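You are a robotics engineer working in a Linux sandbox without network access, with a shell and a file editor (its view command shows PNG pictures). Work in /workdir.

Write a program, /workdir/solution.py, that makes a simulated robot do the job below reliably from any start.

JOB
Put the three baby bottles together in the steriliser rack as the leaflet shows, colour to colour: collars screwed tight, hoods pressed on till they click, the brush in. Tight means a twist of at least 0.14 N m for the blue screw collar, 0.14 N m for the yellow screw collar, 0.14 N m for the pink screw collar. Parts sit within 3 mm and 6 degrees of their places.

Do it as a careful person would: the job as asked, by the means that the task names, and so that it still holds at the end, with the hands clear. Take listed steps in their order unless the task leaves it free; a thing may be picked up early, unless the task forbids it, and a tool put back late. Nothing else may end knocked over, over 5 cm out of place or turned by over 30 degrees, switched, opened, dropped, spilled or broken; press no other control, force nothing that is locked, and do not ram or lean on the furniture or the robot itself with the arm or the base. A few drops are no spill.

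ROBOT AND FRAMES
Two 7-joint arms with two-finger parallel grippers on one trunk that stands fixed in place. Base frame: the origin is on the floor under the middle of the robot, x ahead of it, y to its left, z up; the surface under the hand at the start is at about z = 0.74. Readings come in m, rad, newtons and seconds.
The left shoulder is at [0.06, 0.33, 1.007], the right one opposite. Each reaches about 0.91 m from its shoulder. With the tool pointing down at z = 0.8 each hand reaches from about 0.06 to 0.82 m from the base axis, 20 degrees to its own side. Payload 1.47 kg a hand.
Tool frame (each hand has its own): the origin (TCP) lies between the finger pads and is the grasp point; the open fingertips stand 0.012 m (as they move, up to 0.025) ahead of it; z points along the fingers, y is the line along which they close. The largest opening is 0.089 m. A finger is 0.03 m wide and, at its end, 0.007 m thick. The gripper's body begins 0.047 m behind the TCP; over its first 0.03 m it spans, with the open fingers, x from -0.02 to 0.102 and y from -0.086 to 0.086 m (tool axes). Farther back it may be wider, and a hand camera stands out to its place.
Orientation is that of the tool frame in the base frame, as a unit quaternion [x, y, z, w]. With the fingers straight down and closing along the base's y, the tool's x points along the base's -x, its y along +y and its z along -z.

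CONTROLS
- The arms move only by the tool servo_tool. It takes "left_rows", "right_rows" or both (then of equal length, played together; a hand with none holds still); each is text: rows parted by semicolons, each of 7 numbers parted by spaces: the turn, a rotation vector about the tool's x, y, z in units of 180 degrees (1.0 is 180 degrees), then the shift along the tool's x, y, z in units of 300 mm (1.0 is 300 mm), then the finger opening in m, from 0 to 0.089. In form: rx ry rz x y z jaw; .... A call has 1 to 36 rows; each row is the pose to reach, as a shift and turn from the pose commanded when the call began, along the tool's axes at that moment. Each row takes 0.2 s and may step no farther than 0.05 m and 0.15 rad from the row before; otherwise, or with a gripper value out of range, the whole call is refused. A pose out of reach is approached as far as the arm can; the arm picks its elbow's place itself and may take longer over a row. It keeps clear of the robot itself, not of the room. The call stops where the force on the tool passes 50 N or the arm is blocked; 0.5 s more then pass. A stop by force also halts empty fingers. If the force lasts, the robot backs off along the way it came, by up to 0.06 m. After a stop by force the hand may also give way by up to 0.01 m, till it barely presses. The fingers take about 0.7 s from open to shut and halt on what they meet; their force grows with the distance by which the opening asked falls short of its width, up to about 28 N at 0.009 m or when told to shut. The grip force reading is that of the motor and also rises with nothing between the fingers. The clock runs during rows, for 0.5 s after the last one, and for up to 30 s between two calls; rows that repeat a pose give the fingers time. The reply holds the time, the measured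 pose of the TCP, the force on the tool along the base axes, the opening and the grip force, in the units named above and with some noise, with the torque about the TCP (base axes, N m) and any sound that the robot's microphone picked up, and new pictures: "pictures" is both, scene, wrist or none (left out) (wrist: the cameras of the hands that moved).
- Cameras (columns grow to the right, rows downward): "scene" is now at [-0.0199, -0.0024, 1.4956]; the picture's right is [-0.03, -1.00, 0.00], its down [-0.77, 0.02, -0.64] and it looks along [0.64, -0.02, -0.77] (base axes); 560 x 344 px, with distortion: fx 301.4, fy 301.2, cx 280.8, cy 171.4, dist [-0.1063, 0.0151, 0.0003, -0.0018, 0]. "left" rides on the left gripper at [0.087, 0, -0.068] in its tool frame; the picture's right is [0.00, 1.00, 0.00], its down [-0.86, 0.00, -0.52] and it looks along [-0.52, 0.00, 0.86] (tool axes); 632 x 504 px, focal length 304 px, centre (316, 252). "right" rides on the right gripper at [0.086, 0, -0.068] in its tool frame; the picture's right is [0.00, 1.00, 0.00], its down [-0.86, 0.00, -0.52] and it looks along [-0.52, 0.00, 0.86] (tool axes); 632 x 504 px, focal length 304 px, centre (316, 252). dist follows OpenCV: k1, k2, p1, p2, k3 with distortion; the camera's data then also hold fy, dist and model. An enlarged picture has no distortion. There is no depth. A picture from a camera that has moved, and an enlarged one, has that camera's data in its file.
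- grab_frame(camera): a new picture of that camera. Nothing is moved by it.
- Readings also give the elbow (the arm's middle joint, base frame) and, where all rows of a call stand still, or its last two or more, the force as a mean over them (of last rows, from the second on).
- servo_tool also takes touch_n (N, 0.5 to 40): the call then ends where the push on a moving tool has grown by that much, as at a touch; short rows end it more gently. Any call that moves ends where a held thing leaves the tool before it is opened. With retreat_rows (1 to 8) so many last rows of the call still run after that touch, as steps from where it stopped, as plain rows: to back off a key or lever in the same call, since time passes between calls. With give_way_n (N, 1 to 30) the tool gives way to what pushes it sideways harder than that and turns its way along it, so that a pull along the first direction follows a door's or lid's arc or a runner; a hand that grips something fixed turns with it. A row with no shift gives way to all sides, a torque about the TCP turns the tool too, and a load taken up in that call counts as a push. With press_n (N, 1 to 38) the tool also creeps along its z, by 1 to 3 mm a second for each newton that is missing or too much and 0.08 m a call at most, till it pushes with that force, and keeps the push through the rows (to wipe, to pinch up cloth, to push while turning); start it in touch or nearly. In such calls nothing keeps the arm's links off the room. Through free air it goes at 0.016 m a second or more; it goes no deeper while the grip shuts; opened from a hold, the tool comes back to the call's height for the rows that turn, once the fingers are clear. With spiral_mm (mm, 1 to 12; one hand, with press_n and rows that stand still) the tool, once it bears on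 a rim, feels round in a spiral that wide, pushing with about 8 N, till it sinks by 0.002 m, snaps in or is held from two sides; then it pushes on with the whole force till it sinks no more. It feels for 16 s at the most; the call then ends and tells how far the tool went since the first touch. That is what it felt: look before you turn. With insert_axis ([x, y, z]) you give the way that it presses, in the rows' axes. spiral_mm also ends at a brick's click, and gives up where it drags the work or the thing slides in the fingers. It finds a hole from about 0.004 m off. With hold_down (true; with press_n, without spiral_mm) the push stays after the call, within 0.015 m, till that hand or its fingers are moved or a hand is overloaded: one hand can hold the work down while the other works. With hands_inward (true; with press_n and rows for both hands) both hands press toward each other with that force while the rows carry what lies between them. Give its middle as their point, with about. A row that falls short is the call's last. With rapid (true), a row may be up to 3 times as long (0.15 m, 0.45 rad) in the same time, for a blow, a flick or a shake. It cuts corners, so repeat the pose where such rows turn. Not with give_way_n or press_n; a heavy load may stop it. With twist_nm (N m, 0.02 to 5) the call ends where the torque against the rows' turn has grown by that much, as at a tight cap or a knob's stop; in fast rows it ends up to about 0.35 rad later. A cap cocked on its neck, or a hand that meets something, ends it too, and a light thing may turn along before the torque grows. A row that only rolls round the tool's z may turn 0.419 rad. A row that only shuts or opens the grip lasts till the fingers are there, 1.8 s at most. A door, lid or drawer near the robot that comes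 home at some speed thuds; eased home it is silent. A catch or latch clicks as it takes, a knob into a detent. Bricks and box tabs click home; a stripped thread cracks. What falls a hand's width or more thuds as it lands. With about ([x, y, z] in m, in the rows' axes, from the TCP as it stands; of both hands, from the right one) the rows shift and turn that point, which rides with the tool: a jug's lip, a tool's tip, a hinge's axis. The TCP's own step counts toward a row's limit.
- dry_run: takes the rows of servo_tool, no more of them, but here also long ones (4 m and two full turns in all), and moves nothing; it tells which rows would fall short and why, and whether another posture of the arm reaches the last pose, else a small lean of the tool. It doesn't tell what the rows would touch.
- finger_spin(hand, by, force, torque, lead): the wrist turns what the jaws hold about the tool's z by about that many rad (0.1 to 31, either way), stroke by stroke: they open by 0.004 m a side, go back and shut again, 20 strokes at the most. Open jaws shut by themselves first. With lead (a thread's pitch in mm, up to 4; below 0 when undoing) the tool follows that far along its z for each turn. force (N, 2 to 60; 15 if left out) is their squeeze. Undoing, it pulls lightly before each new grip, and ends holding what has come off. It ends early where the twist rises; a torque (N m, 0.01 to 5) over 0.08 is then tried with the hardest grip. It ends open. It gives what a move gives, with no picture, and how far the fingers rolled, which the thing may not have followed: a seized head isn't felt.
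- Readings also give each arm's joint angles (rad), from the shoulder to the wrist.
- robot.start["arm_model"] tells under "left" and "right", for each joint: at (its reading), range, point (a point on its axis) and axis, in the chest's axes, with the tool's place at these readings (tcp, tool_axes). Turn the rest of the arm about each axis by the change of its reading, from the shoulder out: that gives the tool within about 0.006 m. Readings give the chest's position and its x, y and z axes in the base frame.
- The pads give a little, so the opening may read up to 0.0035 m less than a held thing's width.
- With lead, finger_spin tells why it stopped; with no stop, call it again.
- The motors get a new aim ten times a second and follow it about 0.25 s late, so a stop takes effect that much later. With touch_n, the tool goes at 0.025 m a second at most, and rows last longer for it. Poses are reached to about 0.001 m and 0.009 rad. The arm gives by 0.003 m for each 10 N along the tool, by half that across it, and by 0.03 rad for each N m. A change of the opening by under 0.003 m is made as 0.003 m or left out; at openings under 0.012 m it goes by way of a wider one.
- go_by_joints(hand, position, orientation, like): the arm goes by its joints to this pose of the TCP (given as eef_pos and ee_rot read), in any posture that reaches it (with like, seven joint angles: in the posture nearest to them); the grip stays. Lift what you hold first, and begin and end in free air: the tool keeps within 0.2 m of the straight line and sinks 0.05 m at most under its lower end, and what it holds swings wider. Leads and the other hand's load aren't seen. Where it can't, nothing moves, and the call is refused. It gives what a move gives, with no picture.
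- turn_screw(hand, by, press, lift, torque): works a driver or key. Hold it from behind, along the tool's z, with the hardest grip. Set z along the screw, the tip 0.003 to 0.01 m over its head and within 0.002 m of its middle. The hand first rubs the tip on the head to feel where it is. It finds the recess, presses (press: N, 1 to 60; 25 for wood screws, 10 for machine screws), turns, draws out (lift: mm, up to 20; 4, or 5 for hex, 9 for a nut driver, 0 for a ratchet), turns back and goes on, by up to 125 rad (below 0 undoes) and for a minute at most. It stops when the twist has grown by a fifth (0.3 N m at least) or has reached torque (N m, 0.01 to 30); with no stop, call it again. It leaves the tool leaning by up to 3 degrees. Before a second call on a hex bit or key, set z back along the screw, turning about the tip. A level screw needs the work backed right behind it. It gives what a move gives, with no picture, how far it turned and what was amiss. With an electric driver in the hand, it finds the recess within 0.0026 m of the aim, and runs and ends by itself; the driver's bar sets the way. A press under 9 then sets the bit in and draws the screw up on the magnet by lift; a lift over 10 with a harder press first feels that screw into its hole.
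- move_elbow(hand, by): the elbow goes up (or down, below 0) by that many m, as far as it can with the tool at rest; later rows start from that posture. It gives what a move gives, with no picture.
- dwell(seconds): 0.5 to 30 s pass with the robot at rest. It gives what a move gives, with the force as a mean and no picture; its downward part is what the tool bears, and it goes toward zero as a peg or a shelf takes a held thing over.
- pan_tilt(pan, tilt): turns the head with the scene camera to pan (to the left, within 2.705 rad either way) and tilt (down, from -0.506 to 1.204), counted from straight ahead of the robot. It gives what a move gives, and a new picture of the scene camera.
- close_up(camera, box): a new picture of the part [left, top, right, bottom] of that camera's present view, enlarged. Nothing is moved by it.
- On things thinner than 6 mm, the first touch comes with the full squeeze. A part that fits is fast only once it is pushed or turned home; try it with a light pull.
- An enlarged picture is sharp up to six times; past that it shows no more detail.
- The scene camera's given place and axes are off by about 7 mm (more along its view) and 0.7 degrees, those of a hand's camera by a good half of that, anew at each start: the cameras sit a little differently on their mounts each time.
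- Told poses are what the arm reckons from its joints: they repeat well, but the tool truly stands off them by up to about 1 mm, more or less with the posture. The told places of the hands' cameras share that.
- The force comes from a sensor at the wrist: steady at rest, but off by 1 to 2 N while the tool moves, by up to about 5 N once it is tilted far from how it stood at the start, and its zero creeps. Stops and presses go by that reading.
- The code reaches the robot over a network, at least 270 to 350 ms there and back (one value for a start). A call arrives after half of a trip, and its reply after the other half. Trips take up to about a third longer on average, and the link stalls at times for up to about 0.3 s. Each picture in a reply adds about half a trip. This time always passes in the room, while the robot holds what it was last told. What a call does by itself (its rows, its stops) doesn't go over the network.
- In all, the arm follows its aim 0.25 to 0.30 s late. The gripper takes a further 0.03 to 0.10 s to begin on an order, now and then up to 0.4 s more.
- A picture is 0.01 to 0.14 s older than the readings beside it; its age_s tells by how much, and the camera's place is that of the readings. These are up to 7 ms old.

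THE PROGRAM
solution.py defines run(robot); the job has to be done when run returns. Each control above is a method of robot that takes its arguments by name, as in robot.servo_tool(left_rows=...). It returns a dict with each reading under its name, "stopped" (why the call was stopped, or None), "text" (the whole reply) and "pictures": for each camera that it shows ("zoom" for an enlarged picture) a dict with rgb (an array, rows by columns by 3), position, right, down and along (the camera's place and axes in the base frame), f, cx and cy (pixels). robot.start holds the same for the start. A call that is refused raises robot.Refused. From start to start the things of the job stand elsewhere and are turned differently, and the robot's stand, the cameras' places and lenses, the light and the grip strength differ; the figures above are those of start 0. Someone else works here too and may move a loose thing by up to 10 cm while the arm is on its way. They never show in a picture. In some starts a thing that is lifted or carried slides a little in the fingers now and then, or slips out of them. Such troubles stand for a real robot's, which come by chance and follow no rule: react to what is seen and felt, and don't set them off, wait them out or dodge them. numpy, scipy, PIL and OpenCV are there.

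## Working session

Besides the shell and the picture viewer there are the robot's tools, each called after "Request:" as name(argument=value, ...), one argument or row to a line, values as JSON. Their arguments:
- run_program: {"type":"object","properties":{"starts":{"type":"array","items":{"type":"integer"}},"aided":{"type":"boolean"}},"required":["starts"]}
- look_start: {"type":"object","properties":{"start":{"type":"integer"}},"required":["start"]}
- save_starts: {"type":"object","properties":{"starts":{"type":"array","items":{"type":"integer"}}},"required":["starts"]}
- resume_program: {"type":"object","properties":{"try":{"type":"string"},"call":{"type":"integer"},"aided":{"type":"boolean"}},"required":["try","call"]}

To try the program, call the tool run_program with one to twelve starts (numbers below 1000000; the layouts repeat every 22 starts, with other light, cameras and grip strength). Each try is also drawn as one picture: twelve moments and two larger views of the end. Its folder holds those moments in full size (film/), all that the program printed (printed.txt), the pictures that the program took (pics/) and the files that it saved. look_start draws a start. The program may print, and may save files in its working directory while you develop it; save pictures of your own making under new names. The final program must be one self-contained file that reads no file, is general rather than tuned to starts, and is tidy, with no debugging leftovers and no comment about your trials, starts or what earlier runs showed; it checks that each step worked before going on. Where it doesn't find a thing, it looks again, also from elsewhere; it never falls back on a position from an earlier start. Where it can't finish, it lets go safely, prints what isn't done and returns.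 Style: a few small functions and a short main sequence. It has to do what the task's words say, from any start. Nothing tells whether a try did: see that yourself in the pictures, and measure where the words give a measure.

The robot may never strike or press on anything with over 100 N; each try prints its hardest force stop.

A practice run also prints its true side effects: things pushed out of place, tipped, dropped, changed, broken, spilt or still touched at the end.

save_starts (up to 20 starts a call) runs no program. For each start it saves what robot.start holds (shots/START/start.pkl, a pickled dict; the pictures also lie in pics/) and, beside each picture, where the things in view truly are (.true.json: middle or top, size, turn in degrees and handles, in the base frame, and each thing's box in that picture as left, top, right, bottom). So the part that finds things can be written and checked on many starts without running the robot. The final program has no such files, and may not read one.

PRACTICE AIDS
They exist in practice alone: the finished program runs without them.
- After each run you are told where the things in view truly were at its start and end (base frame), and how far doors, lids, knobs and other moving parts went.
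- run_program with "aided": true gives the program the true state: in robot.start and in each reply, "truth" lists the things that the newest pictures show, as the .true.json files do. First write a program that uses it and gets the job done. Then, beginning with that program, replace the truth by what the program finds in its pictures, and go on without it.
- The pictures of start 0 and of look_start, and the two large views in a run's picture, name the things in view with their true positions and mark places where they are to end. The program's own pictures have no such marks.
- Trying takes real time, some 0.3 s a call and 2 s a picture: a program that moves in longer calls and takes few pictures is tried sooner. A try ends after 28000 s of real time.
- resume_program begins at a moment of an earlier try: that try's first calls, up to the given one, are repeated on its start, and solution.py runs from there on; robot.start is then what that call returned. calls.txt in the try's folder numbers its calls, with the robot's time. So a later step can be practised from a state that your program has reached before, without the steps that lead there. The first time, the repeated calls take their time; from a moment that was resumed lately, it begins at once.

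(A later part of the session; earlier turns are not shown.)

```bash
cd /workdir && cat src/a_base.py src/b_see.py
```

```text
"""Puts three baby bottles together in the steriliser rack, in the order of the leaflet.

The hand cameras find every part by fitting its outline. Each part is taken with a grasp that clears its
neighbours and lets it be set down upright, is measured again in the fingers, and is twisted gently into place.
Lengths are in metres and angles in radians unless noted; a pose is a 4 x 4 matrix in the base frame.
"""
import contextlib
import copy
import itertools
from collections import namedtuple

import cv2
import numpy as np
from scipy.optimize import least_squares
from scipy.spatial import KDTree
from scipy.spatial.transform import Rotation

# ---------------------------------------------------------------- geometry

X, Y, UP = np.eye(3)
inv, norm = np.linalg.inv, np.linalg.norm


def frame(R=np.eye(3), p=(0, 0, 0)):
    T = np.eye(4)
    T[:3, :3], T[:3, 3] = R, p
    return T


def turn(rotvec):
    return Rotation.from_rotvec(rotvec).as_matrix()


def rotvec(T):
    return Rotation.from_matrix(T[..., :3, :3]).as_rotvec()


def carry(T, points):
    return np.asarray(points) @ T[:3, :3].T + T[:3, 3]


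def moved(T, shift):
    return frame(T[:3, :3], T[:3, 3] + shift)


def spun(T, angle):
    """The pose turned about its own z."""
    return T @ frame(turn(UP * angle))


def stance(p, tilt=0., heading=0.):
    """A pose at p whose z leans from the vertical by tilt, toward heading."""
    return frame(turn(UP * heading) @ turn(Y * tilt), p)


def pointing(p, yaw=0., pitch=0.):
    """A tool pose at p that points down with the camera ahead, pitched forward and then yawed by so many degrees."""
    return stance(p, np.radians(-pitch), np.radians(yaw)) @ frame(np.diag([1, -1, -1]))


def backed(T, distance):
    return moved(T, -T[:3, 2] * distance)


def lean(T):
    return np.arccos(np.clip(T[..., 2, 2], -1, 1))


def balls(points, radius):
    return np.c_[points, np.full(len(points), radius)]


def corners(boxes):
    return np.array([corner for box in boxes for corner in itertools.product(*box.T)])


def wireframe(boxes, step=.006):
    """Points along the edges of boxes, each given as its low and its high corner."""
    lines = [np.linspace(a, b, int(norm(b - a) / step) + 2)
             for box in boxes for a, b in itertools.combinations(corners([box]), 2) if (a != b).sum() == 1]
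    return np.vstack(lines)


# ---------------------------------------------------------------- the things

class Shape:
    """A solid of revolution about z, from its outline as (height, radius) in mm.

    A third entry marks the stretch that starts there as clear or white, and so not to be seen by its colour.
    A translucent solid has tints: the places in the outline from which on its colour is deeper.
    """

    def __init__(self, *outline, tints=()):
        self.layers = [self] + [Shape((outline[i][0], 0), *outline[i:]) for i in tints]
        profile, looks = [], []
        for a, b in zip(outline, outline[1:]):
            n = int(np.hypot(b[0] - a[0], b[1] - a[1]) / 7) + 1
            profile += list(np.linspace(a[:2], b[:2], n, endpoint=False))
            looks += [(a[2:] == (), a[2:] == ('white',))] * n
        profile = np.array(profile + [outline[-1][:2]]) / 1000
        angles = np.arange(40) * np.pi / 20
        self.coloured, self.white = np.transpose(looks)
        self.height, self.radius = profile.max(0)
        self.mesh = self.revolve(profile, angles)
        self.faces = self.revolve((profile[1:] + profile[:-1]) / 2, angles + np.pi / 40)
        self.normals = self.revolve(np.diff(profile, axis=0)[:, ::-1] * [-1, 1], angles + np.pi / 40)
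        self.points = self.mesh[:, ::2].reshape(-1, 3)
        self.prisms = np.array([[[*[-max(r, s)] * 4, low], [*[max(r, s)] * 4, high]]
                                for (low, r), (high, s) in zip(profile, profile[1:]) if high > low])

    @staticmethod
    def revolve(profile, angles):
        z, r = profile[:, :1], profile[:, 1:]
        return np.stack([r * np.cos(angles), r * np.sin(angles), z + 0 * angles], -1)


SHAPES = {
    'brush': Shape((0, 0), (0, 14), (16, 14), (25, 8, 'white'), (76, 8, 'white'), (76, 11, 'white'), (112, 11, 'white'), (112, 0)),
    'bottle': Shape((0, 0, 'clear'), (0, 26, 'clear'), (5, 27.6), (30.7, 27.6, 'clear'), (66.7, 27.6),
                    (86.2, 27.6, 'clear'), (96, 20, 'clear'), (112, 20, 'clear'), (112, 17)),
    'vent': Shape((0, 0), (0, 2.5), (3, 4), (46, 4), (55, 17), (58.5, 17), (58.5, 20.3), (62.3, 20.3), (62.3, 8.8),
                  (73.5, 8.8), (75, 7.3), (75, 0)),
    'teat': Shape((0, 0), (0, 19), (1.5, 20), (4, 19), (4, 14.8), (14.4, 14.8), (19.4, 14.2), (24.9, 10.7), (29.5, 5.7),
                  (39.5, 5.7), (42, 3), (42, 0)),
    'collar': Shape((0, 21.6), (0, 26.3), (22, 26.7), (23, 25.7), (23, 21.5), (29, 21.5), (29, 16.3), (21, 16.3),
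                    (21, 21.6), (0, 21.6)),
    'hood': Shape((0, 0), (0, 24.7), (25, 25.1), (39.7, 18.4), (43, 9), (43, 0), tints=(2, 3)),
    'ring': Shape((0, 28.3), (0, 32), (28, 32), (28, 28.3), (0, 28.3)),
    'socket': Shape((0, 18), (18, 18), (18, 15)),
    'peg': Shape((0, 9), (45, 9), (45, 0)),
}
# The ways each kind comes to rest: its tilt in degrees, and where its colour shows most (off the axis, height).
RESTS = {'brush': [(0, 0, .01), (88, 0, .01)],
         'bottle': [(0, .012, .018), (180, .012, .076), (90, 0, .025), (90, 0, .045), (90, 0, .07)],
         'vent': [(0, 0, .058), (74, 0, .055), (140, 0, .058)],
         'teat': [(0, 0, .013), (25, 0, .013), (111, 0, .013)],
         'collar': [(0, 0, .014), (180, 0, .014), (25, 0, .014), (90, 0, .014), (155, 0, .014)],
         'hood': [(0, 0, .019), (180, 0, .019), (25, 0, .019), (90, 0, .019)]}
# Lowest and highest hue in degrees, and least saturation.
HUES = {'pink': (-38, 2, .25), 'orange': (25, 39.5, .36), 'yellow': (39.5, 60, .38), 'green': (115, 168, .1),
        'teal': (160, 192, .36), 'blue': (198, 230, .32)}
TABLE, BOARD_TOP, RACK_TOP = .74, .752, .76
BOARD, PLATE = np.array([.16, .4]), np.array([.0625, .135])  # half sizes
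PEGS, WALL = [[-.105, y, 0] for y in (.201, .273, .345)], .6  # from the board's middle
SOCKET = np.array([.06, -.0475, 0])  # from the rack's middle ring, like the slots
SLOTS = {'pink': -.095, 'yellow': 0., 'blue': .095}
PLACES = [*SLOTS, 'socket']
OWN_COLOURS = {'brush': 'teal', 'vent': 'teal', 'teat': 'orange'}
# The leaflet's steps, and the height of each part's foot over the rack's plate once a step is done.
JOBS = [('brush', 'socket')] + list(itertools.product(['bottle', 'vent', 'teat', 'collar', 'screwing', 'hood', 'pressing'],
                                                      ['yellow', 'pink', 'blue']))
SEATS = {'brush': 0, 'bottle': 0, 'vent': .0535, 'teat': .116, 'collar': .1055, 'hood': .1235}
SOFT = ('teat', 'hood')
FASTENINGS = {'collar': 'screwing', 'hood': 'pressing'}
THREAD, PITCH = .006, .003


class Part(namedtuple('Part', 'kind colour pose')):
    """A thing with the pose of its foot."""

    @property
    def shape(self):
        return SHAPES[self.kind]

    @property
    def middle(self):
        return carry(self.pose, UP * self.shape.height / 2)

    @property
    def points(self):
        return carry(self.pose, self.shape.points)

    @property
    def top(self):
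        return self.points[:, 2].max()

    @property
    def name(self):
        return self.kind if self.kind in OWN_COLOURS else f'{self.colour} {self.kind}'

    @property
    def flat(self):
        return np.sin(lean(self.pose)) < .01

    def at(self, pose):
        return self._replace(pose=pose)

    def end_on(self, eye):
        """Whether the part is one whose colours do not show from the eye, because that lies near its axis."""
        x, y, z = carry(inv(self.pose), eye)
        return not self.shape.coloured.all() and np.hypot(x, y) < .34 * (z - self.shape.height / 2)

# ---------------------------------------------------------------- the gripper

CAMERA = frame(np.array([[0, 1, 0], [-.8555, 0, -.5178], [-.5178, 0, .8555]]).T, [.0865, 0, -.068])
LENS = frame(turn([-.0025, -.0008, .0012]), [.00012, .00005, -.00085])
FINGER_EDGES = np.array([[10, 0, 10.53, -10, 0, 10.53], [-14.22, -.12, 5, -14.22, -.12, -18], [16, 6.72, 7, 16, 6.72, 0],
                         [9, 12.89, -3, 9, 12.89, -18], [14, 6, 11.41, 14, 2.5, 11.41]]) / 1000
WIDE = .089


def fingertip(width):
    """How far the fingertips stand ahead of the TCP at this opening."""
    return np.sqrt(.055 ** 2 - (width / 2 - .009) ** 2) - .03


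def gripper_boxes(width, slack=0., inset=.008):
    """The gripper as boxes in the tool frame, the camera last.

    slack adds what the fingers sweep as they close, and inset is the room left for the links that lean inward.
    """
    tip, inner, outer = fingertip(width), width / 2, width / 2 + slack
    knuckle = .049 + .037 * (2 * outer / WIDE) ** .8
    finger = np.array([[-.016, inner, tip - .042, .016, outer + .007, tip],
                       [-.009, inner, tip - .042, .009, outer + .013, tip - .008],
                       [-.017, max(0, inner - inset), -.05, .017, outer + .019, tip - .038],
                       [-.009, inner, -.085, .009, knuckle, tip - .05]])
    body = [[-.024, -.052, -.08, .024, .052, -.047], [-.037, -.052, -.19, .037, .052, -.08],
            [-.056, -.018, -.12, 0, .018, -.08], [.03, -.008, -.125, .075, .008, -.088],
            [.069, -.015, -.103, .109, .015, -.061]]
    return np.vstack([finger, finger[:, [0, 4, 2, 3, 1, 5]] * [1, -1, 1, 1, -1, 1], body]).reshape(-1, 2, 3)


# ---------------------------------------------------------------- seeing

def sample(image, pixels):
    u = (pixels - .5).astype(np.float32)
    return cv2.remap(image, u[..., 0], u[..., 1], cv2.INTER_LINEAR, borderMode=cv2.BORDER_CONSTANT)


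def peak(gain, offsets):
    """Where the gain peaks along each line, to a fraction of a pixel."""
    near = np.abs(offsets - offsets[gain.argmax(1), None]) < 1.6
    weight = np.maximum(gain - gain.max(1, keepdims=True) / 2, 0) * near + 1e-9
    return (weight * offsets).sum(1) / weight.sum(1)


def white_balance(rgb):
    """Gains that turn the commonest light colour, the table's, to grey."""
    pixels = rgb[::4, ::4].reshape(-1, 3) + 1.
    pixels = pixels[(pixels.min(1) > 70) & (pixels.max(1) < 250)]
    tints, tint = np.log(pixels[:, ::2] / pixels[:, 1:2]), np.array([.03, -.06])
    for radius in (.25, .12, .06, .04):
        near = np.abs(tints - tint).max(1) < radius
        tint = np.median(tints[near], 0) if near.any() else tint
    return np.exp(-np.array([tint[0], 0, tint[1]], np.float32))


def find_mount(picture, width):
    """The camera's true place on the gripper, from the outline of the open fingers in its picture."""
    def pixel(points, error):
        q = (points - CAMERA[:3, 3] - error[:3]) @ CAMERA[:3, :3] @ turn(error[3:])
        return q[..., :2] / q[..., 2:] * picture['f'] + [picture['cx'], picture['cy']]

    points = np.linspace(FINGER_EDGES[:, :3], FINGER_EDGES[:, 3:], 12).reshape(-1, 3) + Y * width / 2
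    along = points + np.tile(FINGER_EDGES[:, 3:] - FINGER_EDGES[:, :3], (12, 1)) * .01
    inside = 0 * points + [.003, width / 2 + .005, -.006]
    points, along, inside = (np.vstack([a, a * [1, -1, 1]]) for a in (points, along, inside))
    error, grey = np.zeros(6), picture['rgb'].max(2).astype(np.float32)
    u = pixel(points, error)
    n = (pixel(along, error) - u)[:, ::-1] * [1, -1]
    n *= (np.sign(((u - pixel(inside, error)) * n).sum(1)) / norm(n, axis=1))[:, None]
    shifts = np.array(list(itertools.product(np.linspace(-.011, .011, 23), repeat=3)))
    dark, u = cv2.GaussianBlur(np.clip(grey, 35, 75), (0, 0), 2), pixel(points - shifts[:, None], error)
    error[:3] = shifts[(sample(dark, u + 3 * n) - sample(dark, u - 3 * n)).mean(1).argmax()]
    for reach in (6, 4, 4):
        u, offsets = pixel(points, error), np.arange(-reach, reach + .01, .25)
        lines = sample(grey, u[:, None] + n[:, None] * offsets[:, None])
        rise = np.maximum(lines[:, 6:] - lines[:, :-6], 0) * (lines[:, :-6] < 70)
        edge, found = u + n * peak(rise, offsets[3:-3])[:, None], rise.max(1) > 15
        error = least_squares(lambda e: np.r_[((pixel(points, e) - edge) * n).sum(1) * found / .4, e / .004],
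                              error, loss='soft_l1', x_scale=.001).x
    return frame(CAMERA[:3, :3] @ turn(error[3:]), CAMERA[:3, 3] + error[:3]) @ LENS


OCTAGON = np.array([X, Y, (X + Y) / 2 ** .5, (X - Y) / 2 ** .5, UP]).T


def hidden(eye, points, boxes):
    """Which of the lines from the eye to the points pass through one of the boxes."""
    cuts = (boxes - eye) / (points - eye + 1e-12)[:, None, None]
    enter, leave = cuts.min(2).max(2), cuts.max(2).min(2)
    return ((enter < leave) & (leave > 0) & (enter < .98)).any(1)


class View:
    """A picture of a hand camera with its colour masks. Its things and screens (pose, boxes) hide what lies behind."""

    def __init__(self, picture, tcp, width, mount, gains):
        axes = np.array([picture['right'], picture['down'], picture['along']]).T
        self.tool = frame(Rotation.from_matrix(axes @ CAMERA[:3, :3].T).as_matrix(), tcp)
        self.axes, self.eye = (self.tool @ mount)[:3, :3], (self.tool @ mount)[:3, 3]
        self.focal, self.centre = picture['f'], np.array([picture['cx'], picture['cy']])
        self.size = np.array(picture['rgb'].shape[1::-1])
        self.things, self.screens = [], [(self.tool, gripper_boxes(width, inset=0)[:-2])]
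        self.rgb = cv2.GaussianBlur(picture['rgb'].astype(np.float32), (0, 0), .7) * gains / 255
        hue, saturation, value = cv2.split(cv2.cvtColor(self.rgb, cv2.COLOR_RGB2HSV))
        hue, saturation = (hue + 60) % 360 - 60, saturation * (saturation * value > .05)
        self.masks = {colour: ((hue > low) & (hue <= high) & (saturation > least)) * np.uint8(255)
                      for colour, (low, high, least) in HUES.items()}
        self.open = np.full(hue.shape, 255, np.uint8)
        for box in self.screens[0][1]:
            hull = cv2.convexHull(self.pixel(carry(self.tool, corners([box]))).astype(np.int32))
            cv2.fillConvexPoly(self.open, hull, 0)

    def pixel(self, points):
        q = (points - self.eye) @ self.axes
        return q[..., :2] / np.maximum(q[..., 2:], .008) * self.focal + self.centre

    def among(self, things, point):
        """The same view, in which the things near the point hide what lies behind them."""
        view = copy.copy(self)
        view.things = [thing for thing in things if norm((thing.middle - point)[:2]) < .25]
        return view

    def shows(self, points, part=None):
        """Which of the points, those of the part, lie in the picture and before every screen and every other thing."""
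        u = self.pixel(points)
        shown = ((u > 5) & (u < self.size - 5)).all(1)
        for pose, boxes in self.screens:
            shown &= ~hidden(carry(inv(pose), self.eye), carry(inv(pose), points), boxes)
        for thing in self.things if part else []:
            inside = thing.shape.radius <= part.shape.radius and part.middle[2] < thing.top < part.top + .01
            if not inside or norm((thing.middle - part.middle)[:2]) > .02:
                shown &= ~hidden(*(carry(inv(thing.pose), p) @ OCTAGON for p in (self.eye, points)), thing.shape.prisms)
        return shown


def outline(part, shape, view):
    """The outline of a layer of the part's coloured surface in a view: points, outward normals and lengths in pixels."""
    mesh = carry(part.pose, shape.mesh)
    u = view.pixel(mesh)
    low, high = (np.clip(c, 0, view.size).astype(int) for c in (u.min((0, 1)) - 4, u.max((0, 1)) + 5))
    facing = ((carry(inv(part.pose), view.eye) - shape.faces) * shape.normals).sum(-1) > 0
    front = facing & shape.coloured[:, None]
    if (high - low).min() < 6 or not front.any() or part.end_on(view.eye):
        return np.zeros((0, 3)), np.zeros((0, 2)), np.zeros(0)
    drawn, a = np.zeros((high - low)[::-1], np.uint8), ((u - low - .5) * 16).astype(np.int32)
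    b = np.roll(a, -1, 1)
    for faces, shade in (front, 255), (facing & shape.white[:, None], 128):
        for quad in np.stack([a[:-1], b[:-1], b[1:], a[1:]], 2)[faces]:
            cv2.fillConvexPoly(drawn, quad, shade, cv2.LINE_8, 4)
    rims, flanks = np.diff(front, axis=0, prepend=False, append=False), front != np.roll(front, 1, 1)
    starts, ends = np.vstack([mesh[rims], mesh[:-1][flanks]]), np.vstack([np.roll(mesh, -1, 1)[rims], mesh[1:][flanks]])
    points, n = (starts + ends) / 2, (view.pixel(ends) - view.pixel(starts))[:, ::-1] * [1, -1]
    length = norm(n, axis=1) + 1e-9
    n /= length[:, None]
    side = sample(drawn, view.pixel(points)[:, None] - low + n[:, None] * [[-1.8], [1.8]]) @ [1., -1.]
    keep = (np.abs(side) > 180) & (length > .3) & view.shows(points, part)
    return points[keep], n[keep] * np.sign(side[keep, None]), length[keep]


Edges = namedtuple('Edges', 'view points normals length miss found scale')


def edges(parts, views, reach):
    """For each part and view, how far outside the outline the colour's edge lies (miss), searched within reach."""
    for part, view in itertools.product(parts, views):
        points, n, length = map(np.concatenate, zip(*(outline(part, layer, view) for layer in part.shape.layers)))
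        if len(points):
            scale = view.focal / ((points.mean(0) - view.eye) @ view.axes[:, 2])
            span = np.clip(reach * scale, 3, 40)
            offsets = np.arange(-span - 2, span + 2.01, .5)
            lines = view.pixel(points)[:, None] + n[:, None] * offsets[:, None]
            mask, rgb, offsets = sample(view.masks[part.colour], lines) / 255, sample(view.rgb, lines), offsets[4:-4]
            if len(part.shape.layers) > 1:
                tint = rgb @ np.cos(np.radians(np.mean(HUES[part.colour][:2]) - np.array([0, 120, 240])))
                gain = np.maximum(tint[:, 3:-5] - tint[:, 5:-3], 0) * (tint[:, :-8] > 0)
            else:
                gain = norm(rgb[:, 5:-3] - rgb[:, 3:-5], axis=2) * np.maximum(mask[:, :-8] - mask[:, 8:], 0)
            gain /= 1 + (offsets / span) ** 2
            yield Edges(view, points, n, length / scale, (peak(gain, offsets) + .28) / scale, gain.max(1) > .012, scale)


# How far a fit may be expected to shift along and turn about x, y and z, and the reaches of its rounds.
FREE, RESTING = (.01, .01, .01, .3, .3, .3), (.01, .01, .002, .2, .2, .2)
STANDING, SEATED = (.005, .005, .0001, .0002, .0002, .05), (.002, .002, .002, .005, .005, .02)
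HELD, SLIPPED = (.001, .0002, .001, .003, .008, .003), (.004, .0003, .004, .005, .12, .005)
STACKED = (.004, .004, .001, .0002, .0002, .03)
COARSE, FINE = (.012, .008, .005), (.005, .003, .002, .0015)
# The agreements from which a part counts as found anew and as seen where it was expected, and below which as gone.
SURE, LIKELY, GONE = .4, .3, .33


def fit(parts, views, doubt, reaches=FINE, about=None):
    """The motion that takes the parts' outlines onto the edges of their colours; doubt counts in the frame about."""
    about = frame(p=np.mean([part.middle for part in parts], 0)) if about is None else about
    prior, total, motion, axes = np.diag(1 / np.square(doubt)), np.zeros(6), np.eye(4), about[:3, :3].T
    if len(parts) == 1:  # a round part's spin about its own axis does not show, so it is left as it is
        prior[3:, 3:] += np.outer(*[axes @ parts[0].pose[:3, 2]] * 2) * 1e9
    for reach in reaches:
        pivot, rows = carry(motion, about[:3, 3]), [np.zeros((0, 9))]
        for e in edges([part.at(motion @ part.pose) for part in parts], views, reach):
            steps = np.stack([a + 0 * e.points for a in axes] + [np.cross(a, e.points - pivot) for a in axes])
            slopes = ((e.view.pixel(e.points + steps * 1e-4) - e.view.pixel(e.points)) * e.normals).sum(-1) / 1e-4
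            noise = np.full(len(e.miss), max(.0003, .5 / e.scale))
            rows.append(np.c_[slopes.T / e.scale, e.miss, e.length * e.found / .004, noise])
        rows, step = np.vstack(rows), np.zeros(6)
        slopes, (miss, weight, noise) = rows[:, :6], rows[:, 6:].T
        for share in (1, .5, .25):
            w = weight / noise ** 2 / (1 + ((miss - slopes @ step) / np.maximum(noise, reach * share)) ** 2) ** 2
            step = np.linalg.solve(slopes.T * w @ slopes + prior, slopes.T * w @ miss - prior @ total)
        total += step
        motion = frame(turn(step[3:] @ axes), pivot + step[:3] @ axes) @ moved(motion, -pivot)
    return motion


def fitted(part, views, *how):
    return part.at(fit([part], views, *how) @ part.pose)


def agreement(parts, views, default=0.):
    """The share of the outlines in sight that lies on edges of their colours; default if next to nothing is in sight."""
    hit, seen = .02 * default, .02
    for e in edges(parts, views, .002):
        seen += e.length.sum()
        hit += (e.length * e.found / (1 + (e.miss / max(1 / e.scale, .0007)) ** 4)).sum()
    return hit / seen


def track(parts, views, doubt, about=None):
    """The agreement and the motion of the better of a narrow and a wide fit."""
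    motions = [fit(parts, views, doubt, reaches, about) for reaches in (FINE, COARSE + FINE)]
    scores = [agreement([part.at(motion @ part.pose) for part in parts], views) for motion in motions]
    return max(scores), motions[np.argmax(scores)]


def votes(views, colour, points):
    """For each point of a grid, the share of the views open to it that show the colour there."""
    hits = seen = np.zeros(points.shape[:-1], np.float32)
    for view in views:
        u = view.pixel(points)
        hits, seen = hits + sample(view.masks[colour] & view.open, u) / 255, seen + sample(view.open, u) / 255
    return hits / (seen + .5)


def level_grid(z):
    x, y = np.meshgrid(np.arange(.2, 1.05, .004), np.arange(-.7, .8, .004), indexing='ij')
    return np.stack([x, y, z + 0 * x], -1).astype(np.float32)


def spots(views, colour):
    """Places near the table where most views show the colour, the clearest first."""
    share = np.max([votes(views, colour, level_grid(z)) for z in np.arange(TABLE + .008, TABLE + .06, .008)], 0)
    share = cv2.GaussianBlur((share ** 3).astype(np.float32), (0, 0), 4.5)
    tops = (share > .02) & (share == cv2.dilate(share, np.ones((7, 7), np.uint8)))
    return level_grid(0)[tops][np.argsort(-share[tops])]
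```

```bash
cd /workdir && cat src/c_find.py src/d_arms.py
```

```text
# ---------------------------------------------------------------- finding

def rings(rack):
    return [Part('ring', colour, rack @ frame(p=Y * offset)) for colour, offset in SLOTS.items()]


def kinds_of(colour):
    return [kind for kind in RESTS if OWN_COLOURS.get(kind, colour if colour in SLOTS else None) == colour]


def best(pairs, count=None):
    return sorted(pairs, key=lambda pair: -pair[0])[:count]


def same(a, b):
    return a.kind == b.kind and norm(a.middle - b.middle) < .012


def sits(part, seat):
    """Whether the part is in its seat, as nearly as a picture tells."""
    x, y, z = part.middle - seat.middle
    return np.hypot(x, y) < .0045 and z < .009 and lean(part.pose) < .14


def overlap(a, b):
    """Whether two guesses explain the same patch of colour."""
    a, b = (carry(part.pose, part.shape.faces[part.shape.coloured, ::4].reshape(-1, 3)) for part in (a, b))
    return (norm(a[:, None] - b, axis=2).min(1) < .008).mean() > .2


def nearest(views, point, count=4):
    """The views that see the point from closest by."""
    return sorted((v for v in views if v.shows(point[None])[0]), key=lambda v: norm(v.eye - point))[:count]


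def find_board(views):
    """The pose of the green board's top, its y along the long side, or None."""
    grid = level_grid(BOARD_TOP)
    green = cv2.morphologyEx((votes(views, 'green', grid) > .5).astype(np.uint8), cv2.MORPH_OPEN, np.ones((3, 3)))
    if green.sum() < 5000:
        return None
    patch = max(cv2.findContours(green, cv2.RETR_EXTERNAL, cv2.CHAIN_APPROX_NONE)[0], key=cv2.contourArea)[:, 0]
    middle, size, angle = cv2.minAreaRect(grid[patch[:, 1], patch[:, 0], :2] * 1000)
    if np.abs(np.sort(size) / 1000 - BOARD * 2).max() < .03:
        return stance([*np.divide(middle, 1000), BOARD_TOP], 0, np.radians((angle + 45) % 90 - 45))


def find_leaflet(views, board):
    """Points on the leaflet, which leans behind the board; the three bottles drawn on it mark its middle."""
    slope = board @ stance([.176, 0, TABLE - BOARD_TOP], np.radians(30))
    y, z = np.meshgrid(np.arange(-.15, .2, .002), np.arange(.025, .11, .002))
    drawn = np.prod([votes(views, colour, carry(slope, np.stack([0 * y, y + offset / 3, z], -1))).mean(0) + .02
                     for colour, offset in SLOTS.items()], 0)
    middle = y[0, drawn >= drawn.max() * .9]
    y, z = np.meshgrid(np.arange(middle.min() - .215, middle.max() + .225, .012), np.arange(0, .32, .012))
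    return carry(slope, np.stack([0 * y, y, z], -1)).reshape(-1, 3)


def find_rack(views, found, last):
    """The pose of the foot of the rack's middle ring, its y toward the blue one, or None."""
    poses = [stance((a + b) / 2 + UP * RACK_TOP, 0, np.arctan2(*(b - a)[1::-1]) - np.pi / 2)
             for a, b in itertools.product(found['pink'], found['blue']) if abs(norm(b - a) - 2 * SLOTS['blue']) < .04]
    poses = [fit(rings(pose), views, STANDING, COARSE + FINE) @ pose for pose in poses + [last] if pose is not None]
    for score, pose in best([(agreement(rings(pose), views), pose) for pose in poses], 1):
        if score > .25:
            return stance([*pose[:2, 3], RACK_TOP], 0, rotvec(pose)[2])


class Scene:
    """What is known of the table: the fixed things, the rack, the jobs done and the loose parts.

    tried holds the tool poses that were used since a job last went well.
    """

    def __init__(self):
        self.board = self.rack = self.leaflet = None
        self.done, self.loose, self.tried = set(), [], []

    def without(self, parts):
        scene = copy.copy(self)
        scene.loose = [other for other in self.loose if not any(other is part for part in parts)]
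        return scene

    def seat(self, kind, slot):
        """The part in its place in the rack."""
        place = [0, SLOTS[slot], SEATS[kind]] if slot in SLOTS else SOCKET
        sunk = THREAD if kind == 'collar' and ('screwing', slot) in self.done else 0
        return Part(kind, OWN_COLOURS.get(kind, slot), self.rack @ frame(p=place - UP * sunk))

    def stack(self, slot):
        """The ring or the socket, and the parts in it from the bottom up."""
        base = [ring for ring in rings(self.rack) if ring.colour == slot] or [Part('socket', None, self.rack @ frame(p=SOCKET))]
        return base + [self.seat(kind, slot) for kind in SEATS if (kind, slot) in self.done]

    def landmarks(self):
        """The rings, the bottles in them and the topmost parts on those."""
        return [part for stack in map(self.stack, SLOTS) for part in stack[:2] + stack[2:][-1:]]

    def move_rack(self, motion):
        pose = motion @ self.rack
        self.rack = stance([*pose[:2, 3], RACK_TOP], 0, rotvec(pose)[2])

    def things(self, part=None):
        """Everything that stands on the table, apart from the part: what it is stacked with, and the rest."""
        pegs = [Part('peg', None, self.board @ frame(p=place)) for place in PEGS]
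        own, rest = [thing for slot in PLACES for thing in self.stack(slot)], self.loose + pegs
        if part is None:
            return [], own + rest
        near = [norm((thing.middle - part.middle)[:2]) < .02 for thing in own]
        rest += [thing for thing, is_near in zip(own, near) if not is_near]
        own = [thing for thing, is_near in zip(own, near) if is_near]
        return [[thing for thing in group if not same(thing, part)] for group in (own, rest)]

    def canopy(self):
        """The height of the tallest loose part."""
        return max([RACK_TOP] + [part.top for part in self.loose])

    def ground(self, points, margin=0.):
        """The height of the table, the board or the rack's plate under each point."""
        on_board = (np.abs(carry(inv(self.board), points)[..., :2]) < BOARD + margin).all(-1)
        on_rack = (np.abs(carry(inv(self.rack), points)[..., :2] - [.022, 0]) < PLATE + margin).all(-1)
        return np.where(on_rack, RACK_TOP, np.where(on_board, BOARD_TOP, TABLE))

    def gap(self, part, margin=0.):
        points = part.points
        return (points[:, 2] - self.ground(points, margin)).min()

    def settled(self, part, eye):
        """The part slid along the line of sight till it rests on the ground, if it nearly does."""
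        gap, ray = self.gap(part), part.middle - eye
        return part.at(moved(part.pose, -ray * gap / ray[2])) if abs(gap) < .005 else part

    def slot_under(self, point):
        """The ring or the socket over which the point lies, or None."""
        return next((slot for slot in PLACES if norm((self.stack(slot)[0].middle - point)[:2]) < .025), None)

    def score(self, part, views):
        """How well the part agrees with the views, and with resting on the ground unless it lies on a stack."""
        astray = 0 if self.slot_under(part.middle) else max(self.gap(part, .004), -self.gap(part, -.004)) - .002
        return agreement([part], views) - np.clip(30 * astray, 0, .2) + .12 * part.flat

    def explain(self, kind, colour, spot, views, flat):
        """The score and the pose of the best guess at a part over the spot: one that stands flat, or one that lies."""
        tried = []
        for tilt, aside, height in (rest for rest in RESTS[kind] if flat == (rest[0] % 180 == 0)):
            for heading in np.arange(0, 360, 30 if not flat else 60 if aside else 360):
                part = Part(kind, colour, stance(spot, *np.radians([tilt, heading])) @ frame(p=[aside, 0, -height]))
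                part = part.at(moved(part.pose, -UP * self.gap(part, -.004)))
                part = fitted(part, views[:3], STANDING if flat else RESTING, COARSE)
                tried.append((self.score(part, views), part))
        tried = [fitted(part, views, STANDING if flat else FREE, COARSE[-1:] + FINE) for _, part in best(tried, 3)]
        return best([(self.score(part, views), part) for part in tried], 1)

    def candidates(self, colour, spot, views):
        views, found = nearest(views, spot + UP * (BOARD_TOP + .02)), []
        for flat in (True, False):
            if not any(score > .82 for score, _ in found):
                found += [pair for kind in kinds_of(colour) for pair in self.explain(kind, colour, spot, views, flat)]
        return found

    def may_hold_part(self, spot):
        """Whether the spot lies on the table, off the leaflet and outside the rack's rings."""
        return (abs(carry(inv(self.board), spot)[1]) < .585 and norm((self.leaflet - spot)[:, :2], axis=1).min() > .012
                and all(norm((ring.pose[:3, 3] - spot)[:2]) > .03 for ring in rings(self.rack)))

    def wanted(self, part):
        """How many parts like this one have yet to be seated."""
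        return sum(job[0] == part.kind and job not in self.done and self.seat(*job).colour == part.colour for job in JOBS)

    def find_parts(self, views, found):
        """Finds the loose parts anew; those that still lie as they did need no search."""
        pairs = []
        for part in self.loose:
            near = nearest(views, part.middle)
            part = fitted(part, near, STANDING if part.flat else FREE)
            pairs.append((self.score(part, near), part))
        kept = [part for score, part in pairs if score > .65]
        for colour, places in found.items():
            for spot in filter(self.may_hold_part, places):
                if all(norm((part.points - spot)[:, :2], axis=1).min() > .015 for part in kept if part.colour == colour):
                    pairs += self.candidates(colour, spot, views)
        self.loose = []
        for score, part in best(pairs):
            alike = [other for other in self.loose if other.colour == part.colour]
            room = sum(other.kind == part.kind for other in alike) < self.wanted(part)
            if score > SURE and room and not any(overlap(part, other) for other in alike):
                self.loose.append(part)

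    def on_stack(self, kind, slot, views):
        """The part as the views show it in or about its seat, and how well they agree."""
        seat = self.seat(kind, slot)
        views = [view.among(self.things()[1], seat.middle) for view in nearest(views, seat.middle)]
        if kind == 'brush':  # the socket hides the knob's outline, but not its colour
            return seat, votes(views, seat.colour, carry(seat.pose, seat.shape.faces[seat.shape.coloured])).max()
        (score, motion), askew = (track([seat], views, doubt) for doubt in (SEATED, FREE))
        if askew[0] > score + (.02 if kind == 'vent' else .15):  # a vent's flat disc looks much the same askew
            score, motion = askew
        part = seat.at(motion @ seat.pose)
        return part, agreement([part], views, 1)

    def check_stack(self, slot, views):
        """Takes back the steps whose parts do not top the stack as they should; one that sits askew is loose again."""
        for seat in self.stack(slot)[:0:-1]:
            part, score = self.on_stack(seat.kind, slot, views)
            if score > GONE and sits(part, seat):
                break
            if score > GONE and (FASTENINGS.get(seat.kind), slot) in self.done:
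                self.done.remove((FASTENINGS[seat.kind], slot))
                break
            self.done -= {job for job in JOBS[JOBS.index((seat.kind, slot)):] if job[1] == slot}
            if score > SURE:
                self.loose.append(part)
                break

    def find_on_stacks(self, views):
        """Looks on the stacks for the parts that are missing from the table."""
        for kind, slot in filter(None, map(self.next_for, PLACES)):
            if kind in SEATS and sum(part.name == self.seat(kind, slot).name for part in self.loose) < self.wanted(self.seat(kind, slot)):
                part, score = self.on_stack(kind, slot, views)
                if score > SURE and sits(part, self.seat(kind, slot)):
                    self.done.add((kind, slot))
                elif score > SURE and not any(same(part, other) for other in self.loose):
                    self.loose.append(part)

    def next_for(self, slot):
        return next((job for job in JOBS if job[1] == slot and job not in self.done), None)

    def update(self, views):
        """Takes in a survey of the table; tells whether the board and the rack were found."""
        if self.board is None:
            self.board = find_board(views)
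        found = {colour: spots(views, colour) for colour in HUES if colour != 'green'}
        rack = find_rack(views, found, self.rack)
        if self.board is None or rack is None:
            return False
        self.rack, self.leaflet = rack, find_leaflet(views, self.board)
        for slot in PLACES:
            self.check_stack(slot, views)
        self.find_parts(views, found)
        self.find_on_stacks(views)
        return True
# ---------------------------------------------------------------- the arms

class Trouble(Exception):
    """A step did not go as planned."""


WRIST = .25  # how far the wrist lies behind the TCP


def strain(joints):
    """How awkward postures are: twisted, stretched, folded, or with the wrist straight or bent backward."""
    elbow, wrist = joints[..., 3], joints[..., 5]
    excess = 2 * np.maximum([1 - elbow, elbow - 2.5, .4 - np.abs(wrist)], 0).sum(0)
    possible = (np.abs(joints[..., 4::2]) < 2.4).all(-1) & (elbow > .62)
    return np.where(possible, joints ** 2 @ [0, 0, .3, 0, .08, 0, .08] + excess + .8 * (wrist < 0), np.inf)


class Arm:
    """The kinematics of one arm, for many postures at once."""

    def __init__(self, start, name):
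        model, chest = start['arm_model'][name], frame(np.transpose(start['chest axes']), start['chest position'])
        self.zero, self.limits = np.array(model['at']), np.transpose(model['range'])
        self.pivots, axes = carry(chest, model['point']), model['axis'] @ chest[:3, :3].T
        self.axes = axes / norm(axes, axis=1, keepdims=True)
        self.tool = chest @ frame(Rotation.from_matrix(np.transpose(model['tool_axes'])).as_matrix(), model['tcp'])
        self.shoulder, self.side = self.pivots[0], np.sign(self.pivots[0, 1])

    def forward(self, joints):
        """The tool's poses, and a point on each joint's axis with its direction."""
        T, pivots, axes = np.tile(np.eye(4), (len(joints), 1, 1)), [], []
        for pivot, axis, angle in zip(self.pivots, self.axes, (joints - self.zero).T):
            pivots.append(T[:, :3, :3] @ pivot + T[:, :3, 3])
            axes.append(T[:, :3, :3] @ axis)
            T[:, :3, :3] = T[:, :3, :3] @ turn(axis * angle[:, None])
            T[:, :3, 3] = pivots[-1] - T[:, :3, :3] @ pivot
        return T @ self.tool, np.stack(pivots, 1), np.stack(axes, 1)

    def approach(self, goals, joints):
        """Postures with the elbow up, sought from the given ones, and whether each reaches its goal."""
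        free = np.ones((len(goals), 7), bool)
        for left in range(18, 0, -1):
            tools, pivots, axes = self.forward(joints)
            error = np.c_[4 * (goals - tools)[:, :3, 3], rotvec(goals[:, :3, :3] @ tools[:, :3, :3].transpose(0, 2, 1))]
            slopes = np.dstack([4 * np.cross(axes, tools[:, None, :3, 3] - pivots), axes]) * free[..., None]
            pull = -joints * np.eye(7)[2] * .3 * (left > 8)
            weights = np.linalg.solve(slopes.transpose(0, 2, 1) @ slopes + .003 * np.eye(6),
                                      (error - (slopes * pull[..., None]).sum(1))[..., None])
            step = pull + (slopes @ weights)[..., 0]
            joints = joints + step / np.maximum(1, 2 * np.abs(step).max(1, keepdims=True))
            joints[:, 6] = (joints[:, 6] + np.pi) % (2 * np.pi) - np.pi
            within = np.clip(joints[:, :6], self.limits[0, :6] + .13, self.limits[1, :6] - .13)
            free[:, :6] &= (within == joints[:, :6]) | (left > 8)
            joints[:, :6] = within
        return joints, norm(error, axis=1) < .008

    def solve(self, goals):
        """The easiest posture for each goal and its strain, which is infinite where the goal is out of reach."""
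        way = goals[:, :3, 3] - WRIST * goals[:, :3, 2] - self.shoulder
        turned = np.outer(np.arctan2(way[:, 1], way[:, 0]) * self.axes[0, 2], np.eye(7)[0])
        joints, reached = zip(*(self.approach(goals, turned + [0, .3, 0, 2, 0, wrist, 0]) for wrist in (1.2, -1.2)))
        strains = np.where(reached, strain(np.array(joints)), np.inf)
        return np.array(joints)[strains.argmin(0), np.arange(len(goals))], strains.min(0)

    def links(self, joints):
        """Balls (x, y, z, radius) that cover the arm from the shoulder to the wrist."""
        tools, pivots, axes = self.forward(joints)
        shoulder, elbow, wrist, flange = (pivots[:, i, None] for i in (1, 3, 5, 6))
        forearm = axes[:, 4, None] * (axes[:, 4, None] * (elbow - wrist)).sum(-1, keepdims=True)
        centres = np.hstack([shoulder + (elbow - shoulder) * [[.33], [.67], [1]], wrist + forearm * [[.8], [.6], [.4], [.2]],
                             wrist + axes[:, 5, None] * [[-.035], [.035]],
                             flange - tools[:, None, :3, 2] * [[.04], [.085]]])
        return np.dstack([centres, 0 * centres[..., 0] + [.08, .08, .11, .1, .08, .075, .06, .055, .055, .05, .055]])

    def body(self, tool, joints, width):
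        """Balls that cover the arm and its gripper."""
        return np.vstack([self.links(joints[None])[0], balls(carry(tool, wireframe(gripper_boxes(width), .01)), .002)])


def steps(start, goals, stride, swing):
    """Poses from start through the goals, no farther apart than stride and swing."""
    path = []
    for a, b in zip([start, *goals], goals):
        spin, shift = rotvec(inv(a) @ b), (b - a)[:3, 3]
        count = int(max(norm(shift) / stride, norm(spin) / swing)) + 1
        path += [moved(a @ frame(turn(spin * share)), shift * share) for share in np.arange(1, count + 1) / count]
    return path


def close(a, b, distance, angle):
    return norm((a - b)[:3, 3]) < distance and norm(rotvec(inv(a) @ b)) < angle


class Hand(Arm):
    """An arm with its gripper and camera.

    aim and jaw are the commanded pose and opening, and engaged tells whether the fingers are down among the things.
    held is the carried part in the tool frame, span its width where it is gripped, and origin the part as it lay before.
    """

    def __init__(self, rig, name):
        super().__init__(rig.state, name)
        self.rig, self.name, self.jaw, self.span, self.held, self.origin = rig, name, WIDE, 0, None, None
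        self.aim, self.rest, self.engaged = self.pose, pointing([.3, .38 * self.side, 1.06]), False
        picture = rig.state['pictures'][name]
        self.mount, self.gains = find_mount(picture, self.width), white_balance(picture['rgb'])

    def read(self, key):
        return np.array(self.rig.state[f'{self.name}_{key}'])

    pose = property(lambda self: frame(Rotation.from_quat(self.read('ee_rot')).as_matrix(), self.read('eef_pos')))
    joints = property(lambda self: self.read('joint angles'))
    width = property(lambda self: float(self.read('grip_width')))
    other = property(lambda self: self.rig.hands[self is self.rig.hands[0]])

    def boxes(self):
        """The gripper and what it carries, as boxes in the tool frame."""
        load = [[self.held.points.min(0), self.held.points.max(0)]] if self.held else []
        return np.array([*gripper_boxes(max(self.width, self.jaw)), *load])

    def posture(self, goal):
        return self.solve(goal[None])[0][0]

    def route(self, start, end, goal):
        """The poses that the tool passes on its way to the goal as the joints turn evenly from start to end."""
        path = self.forward(np.linspace(start, end, 21))[0]
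        legs = inv(path[:-1]) @ path[1:]
        count = int(20 * max(norm(rotvec(legs), axis=1).max() / .135, norm(legs[:, :3, 3], axis=1).max() / .042)) + 2
        return [*self.forward(np.linspace(start, end, count))[0][1:-1], goal]

    def beeline(self, goal):
        """Poses on the straight line to the goal, turning the way that the joints allow."""
        path = np.array(self.route(self.joints, self.posture(goal), goal))
        path[:, :3, 3] = np.linspace(self.aim[:3, 3], goal[:3, 3], len(path) + 1)[1:]
        return path

    def move(self, *goals, **options):
        return self.rig.play({self: goals}, **options)

    def grip(self, jaw):
        self.jaw = jaw
        self.move(self.aim)

    def swing(self, goal, posture):
        """Goes by the joints to the goal in this posture; tells whether the arm found a way."""
        try:
            self.rig.call('go_by_joints', hand=self.name, position=goal[:3, 3].tolist(), like=posture.tolist(),
                          orientation=Rotation.from_matrix(goal[:3, :3]).as_quat().tolist())
        except self.rig.robot.Refused:
            return False
        if stopped := self.arrive(goal):
            raise Trouble(stopped)
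        return True

    def arrive(self, goal):
        """Takes note of how a move to the goal has ended, and returns why it was stopped, if it was."""
        stopped = self.rig.state['stopped']
        self.aim = goal if not stopped and close(self.pose, goal, .0012, .015) else self.pose
        if stopped and 'left the tool' in stopped:
            self.held = None
            raise Trouble(stopped)
        return stopped

    def view(self):
        """The picture that came with the last move."""
        return View(self.rig.state['pictures'][self.name], self.read('eef_pos'), self.width, self.mount, self.gains)


class Rig:
    """The robot with its two hands, its latest readings and the number of snaps that it has heard."""

    def __init__(self, robot):
        self.robot, self.state, self.snaps = robot, robot.start, 0
        self.hands = Hand(self, 'left'), Hand(self, 'right')

    def call(self, control, **arguments):
        self.state = getattr(self.robot, control)(**arguments)
        self.snaps += 'snap' in self.state['text'].partition('heard')[2]

    def play(self, goals, look=False, wait=0, stride=.048, swing=.148, **limits):
        """Takes each hand through its goals. Tells whether one of the limits stopped it; any other stop is a trouble."""
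        paths = {hand: steps(hand.aim, poses, stride, swing) for hand, poses in goals.items()}
        count = max(map(len, paths.values())) + wait + look
        paths = {hand: np.array(path + path[-1:] * (count - len(path))) for hand, path in paths.items()}
        while count:
            turned = np.max([norm(rotvec(inv(hand.aim) @ path), axis=1) for hand, path in paths.items()], 0)
            n = min(36, count, *np.flatnonzero(turned > 3))
            rows = {f'{hand.name}_rows': ';'.join(' '.join(f'{v:.6f}' for v in [*rotvec(T) / np.pi, *T[:3, 3] / .3, hand.jaw])
                                                  for T in inv(hand.aim) @ path[:n]) for hand, path in paths.items()}
            self.call('servo_tool', pictures='wrist' if look and n == count else 'none', **rows, **limits)
            stopped = [hand.arrive(path[n - 1]) for hand, path in paths.items()][0]
            if stopped and not limits:
                raise Trouble(stopped)
            if stopped or any(not close(hand.aim, path[n - 1], .03, .3) for hand, path in paths.items()):
                return bool(stopped)
            paths, count = {hand: path[n:] for hand, path in paths.items()}, count - n
        return False
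```

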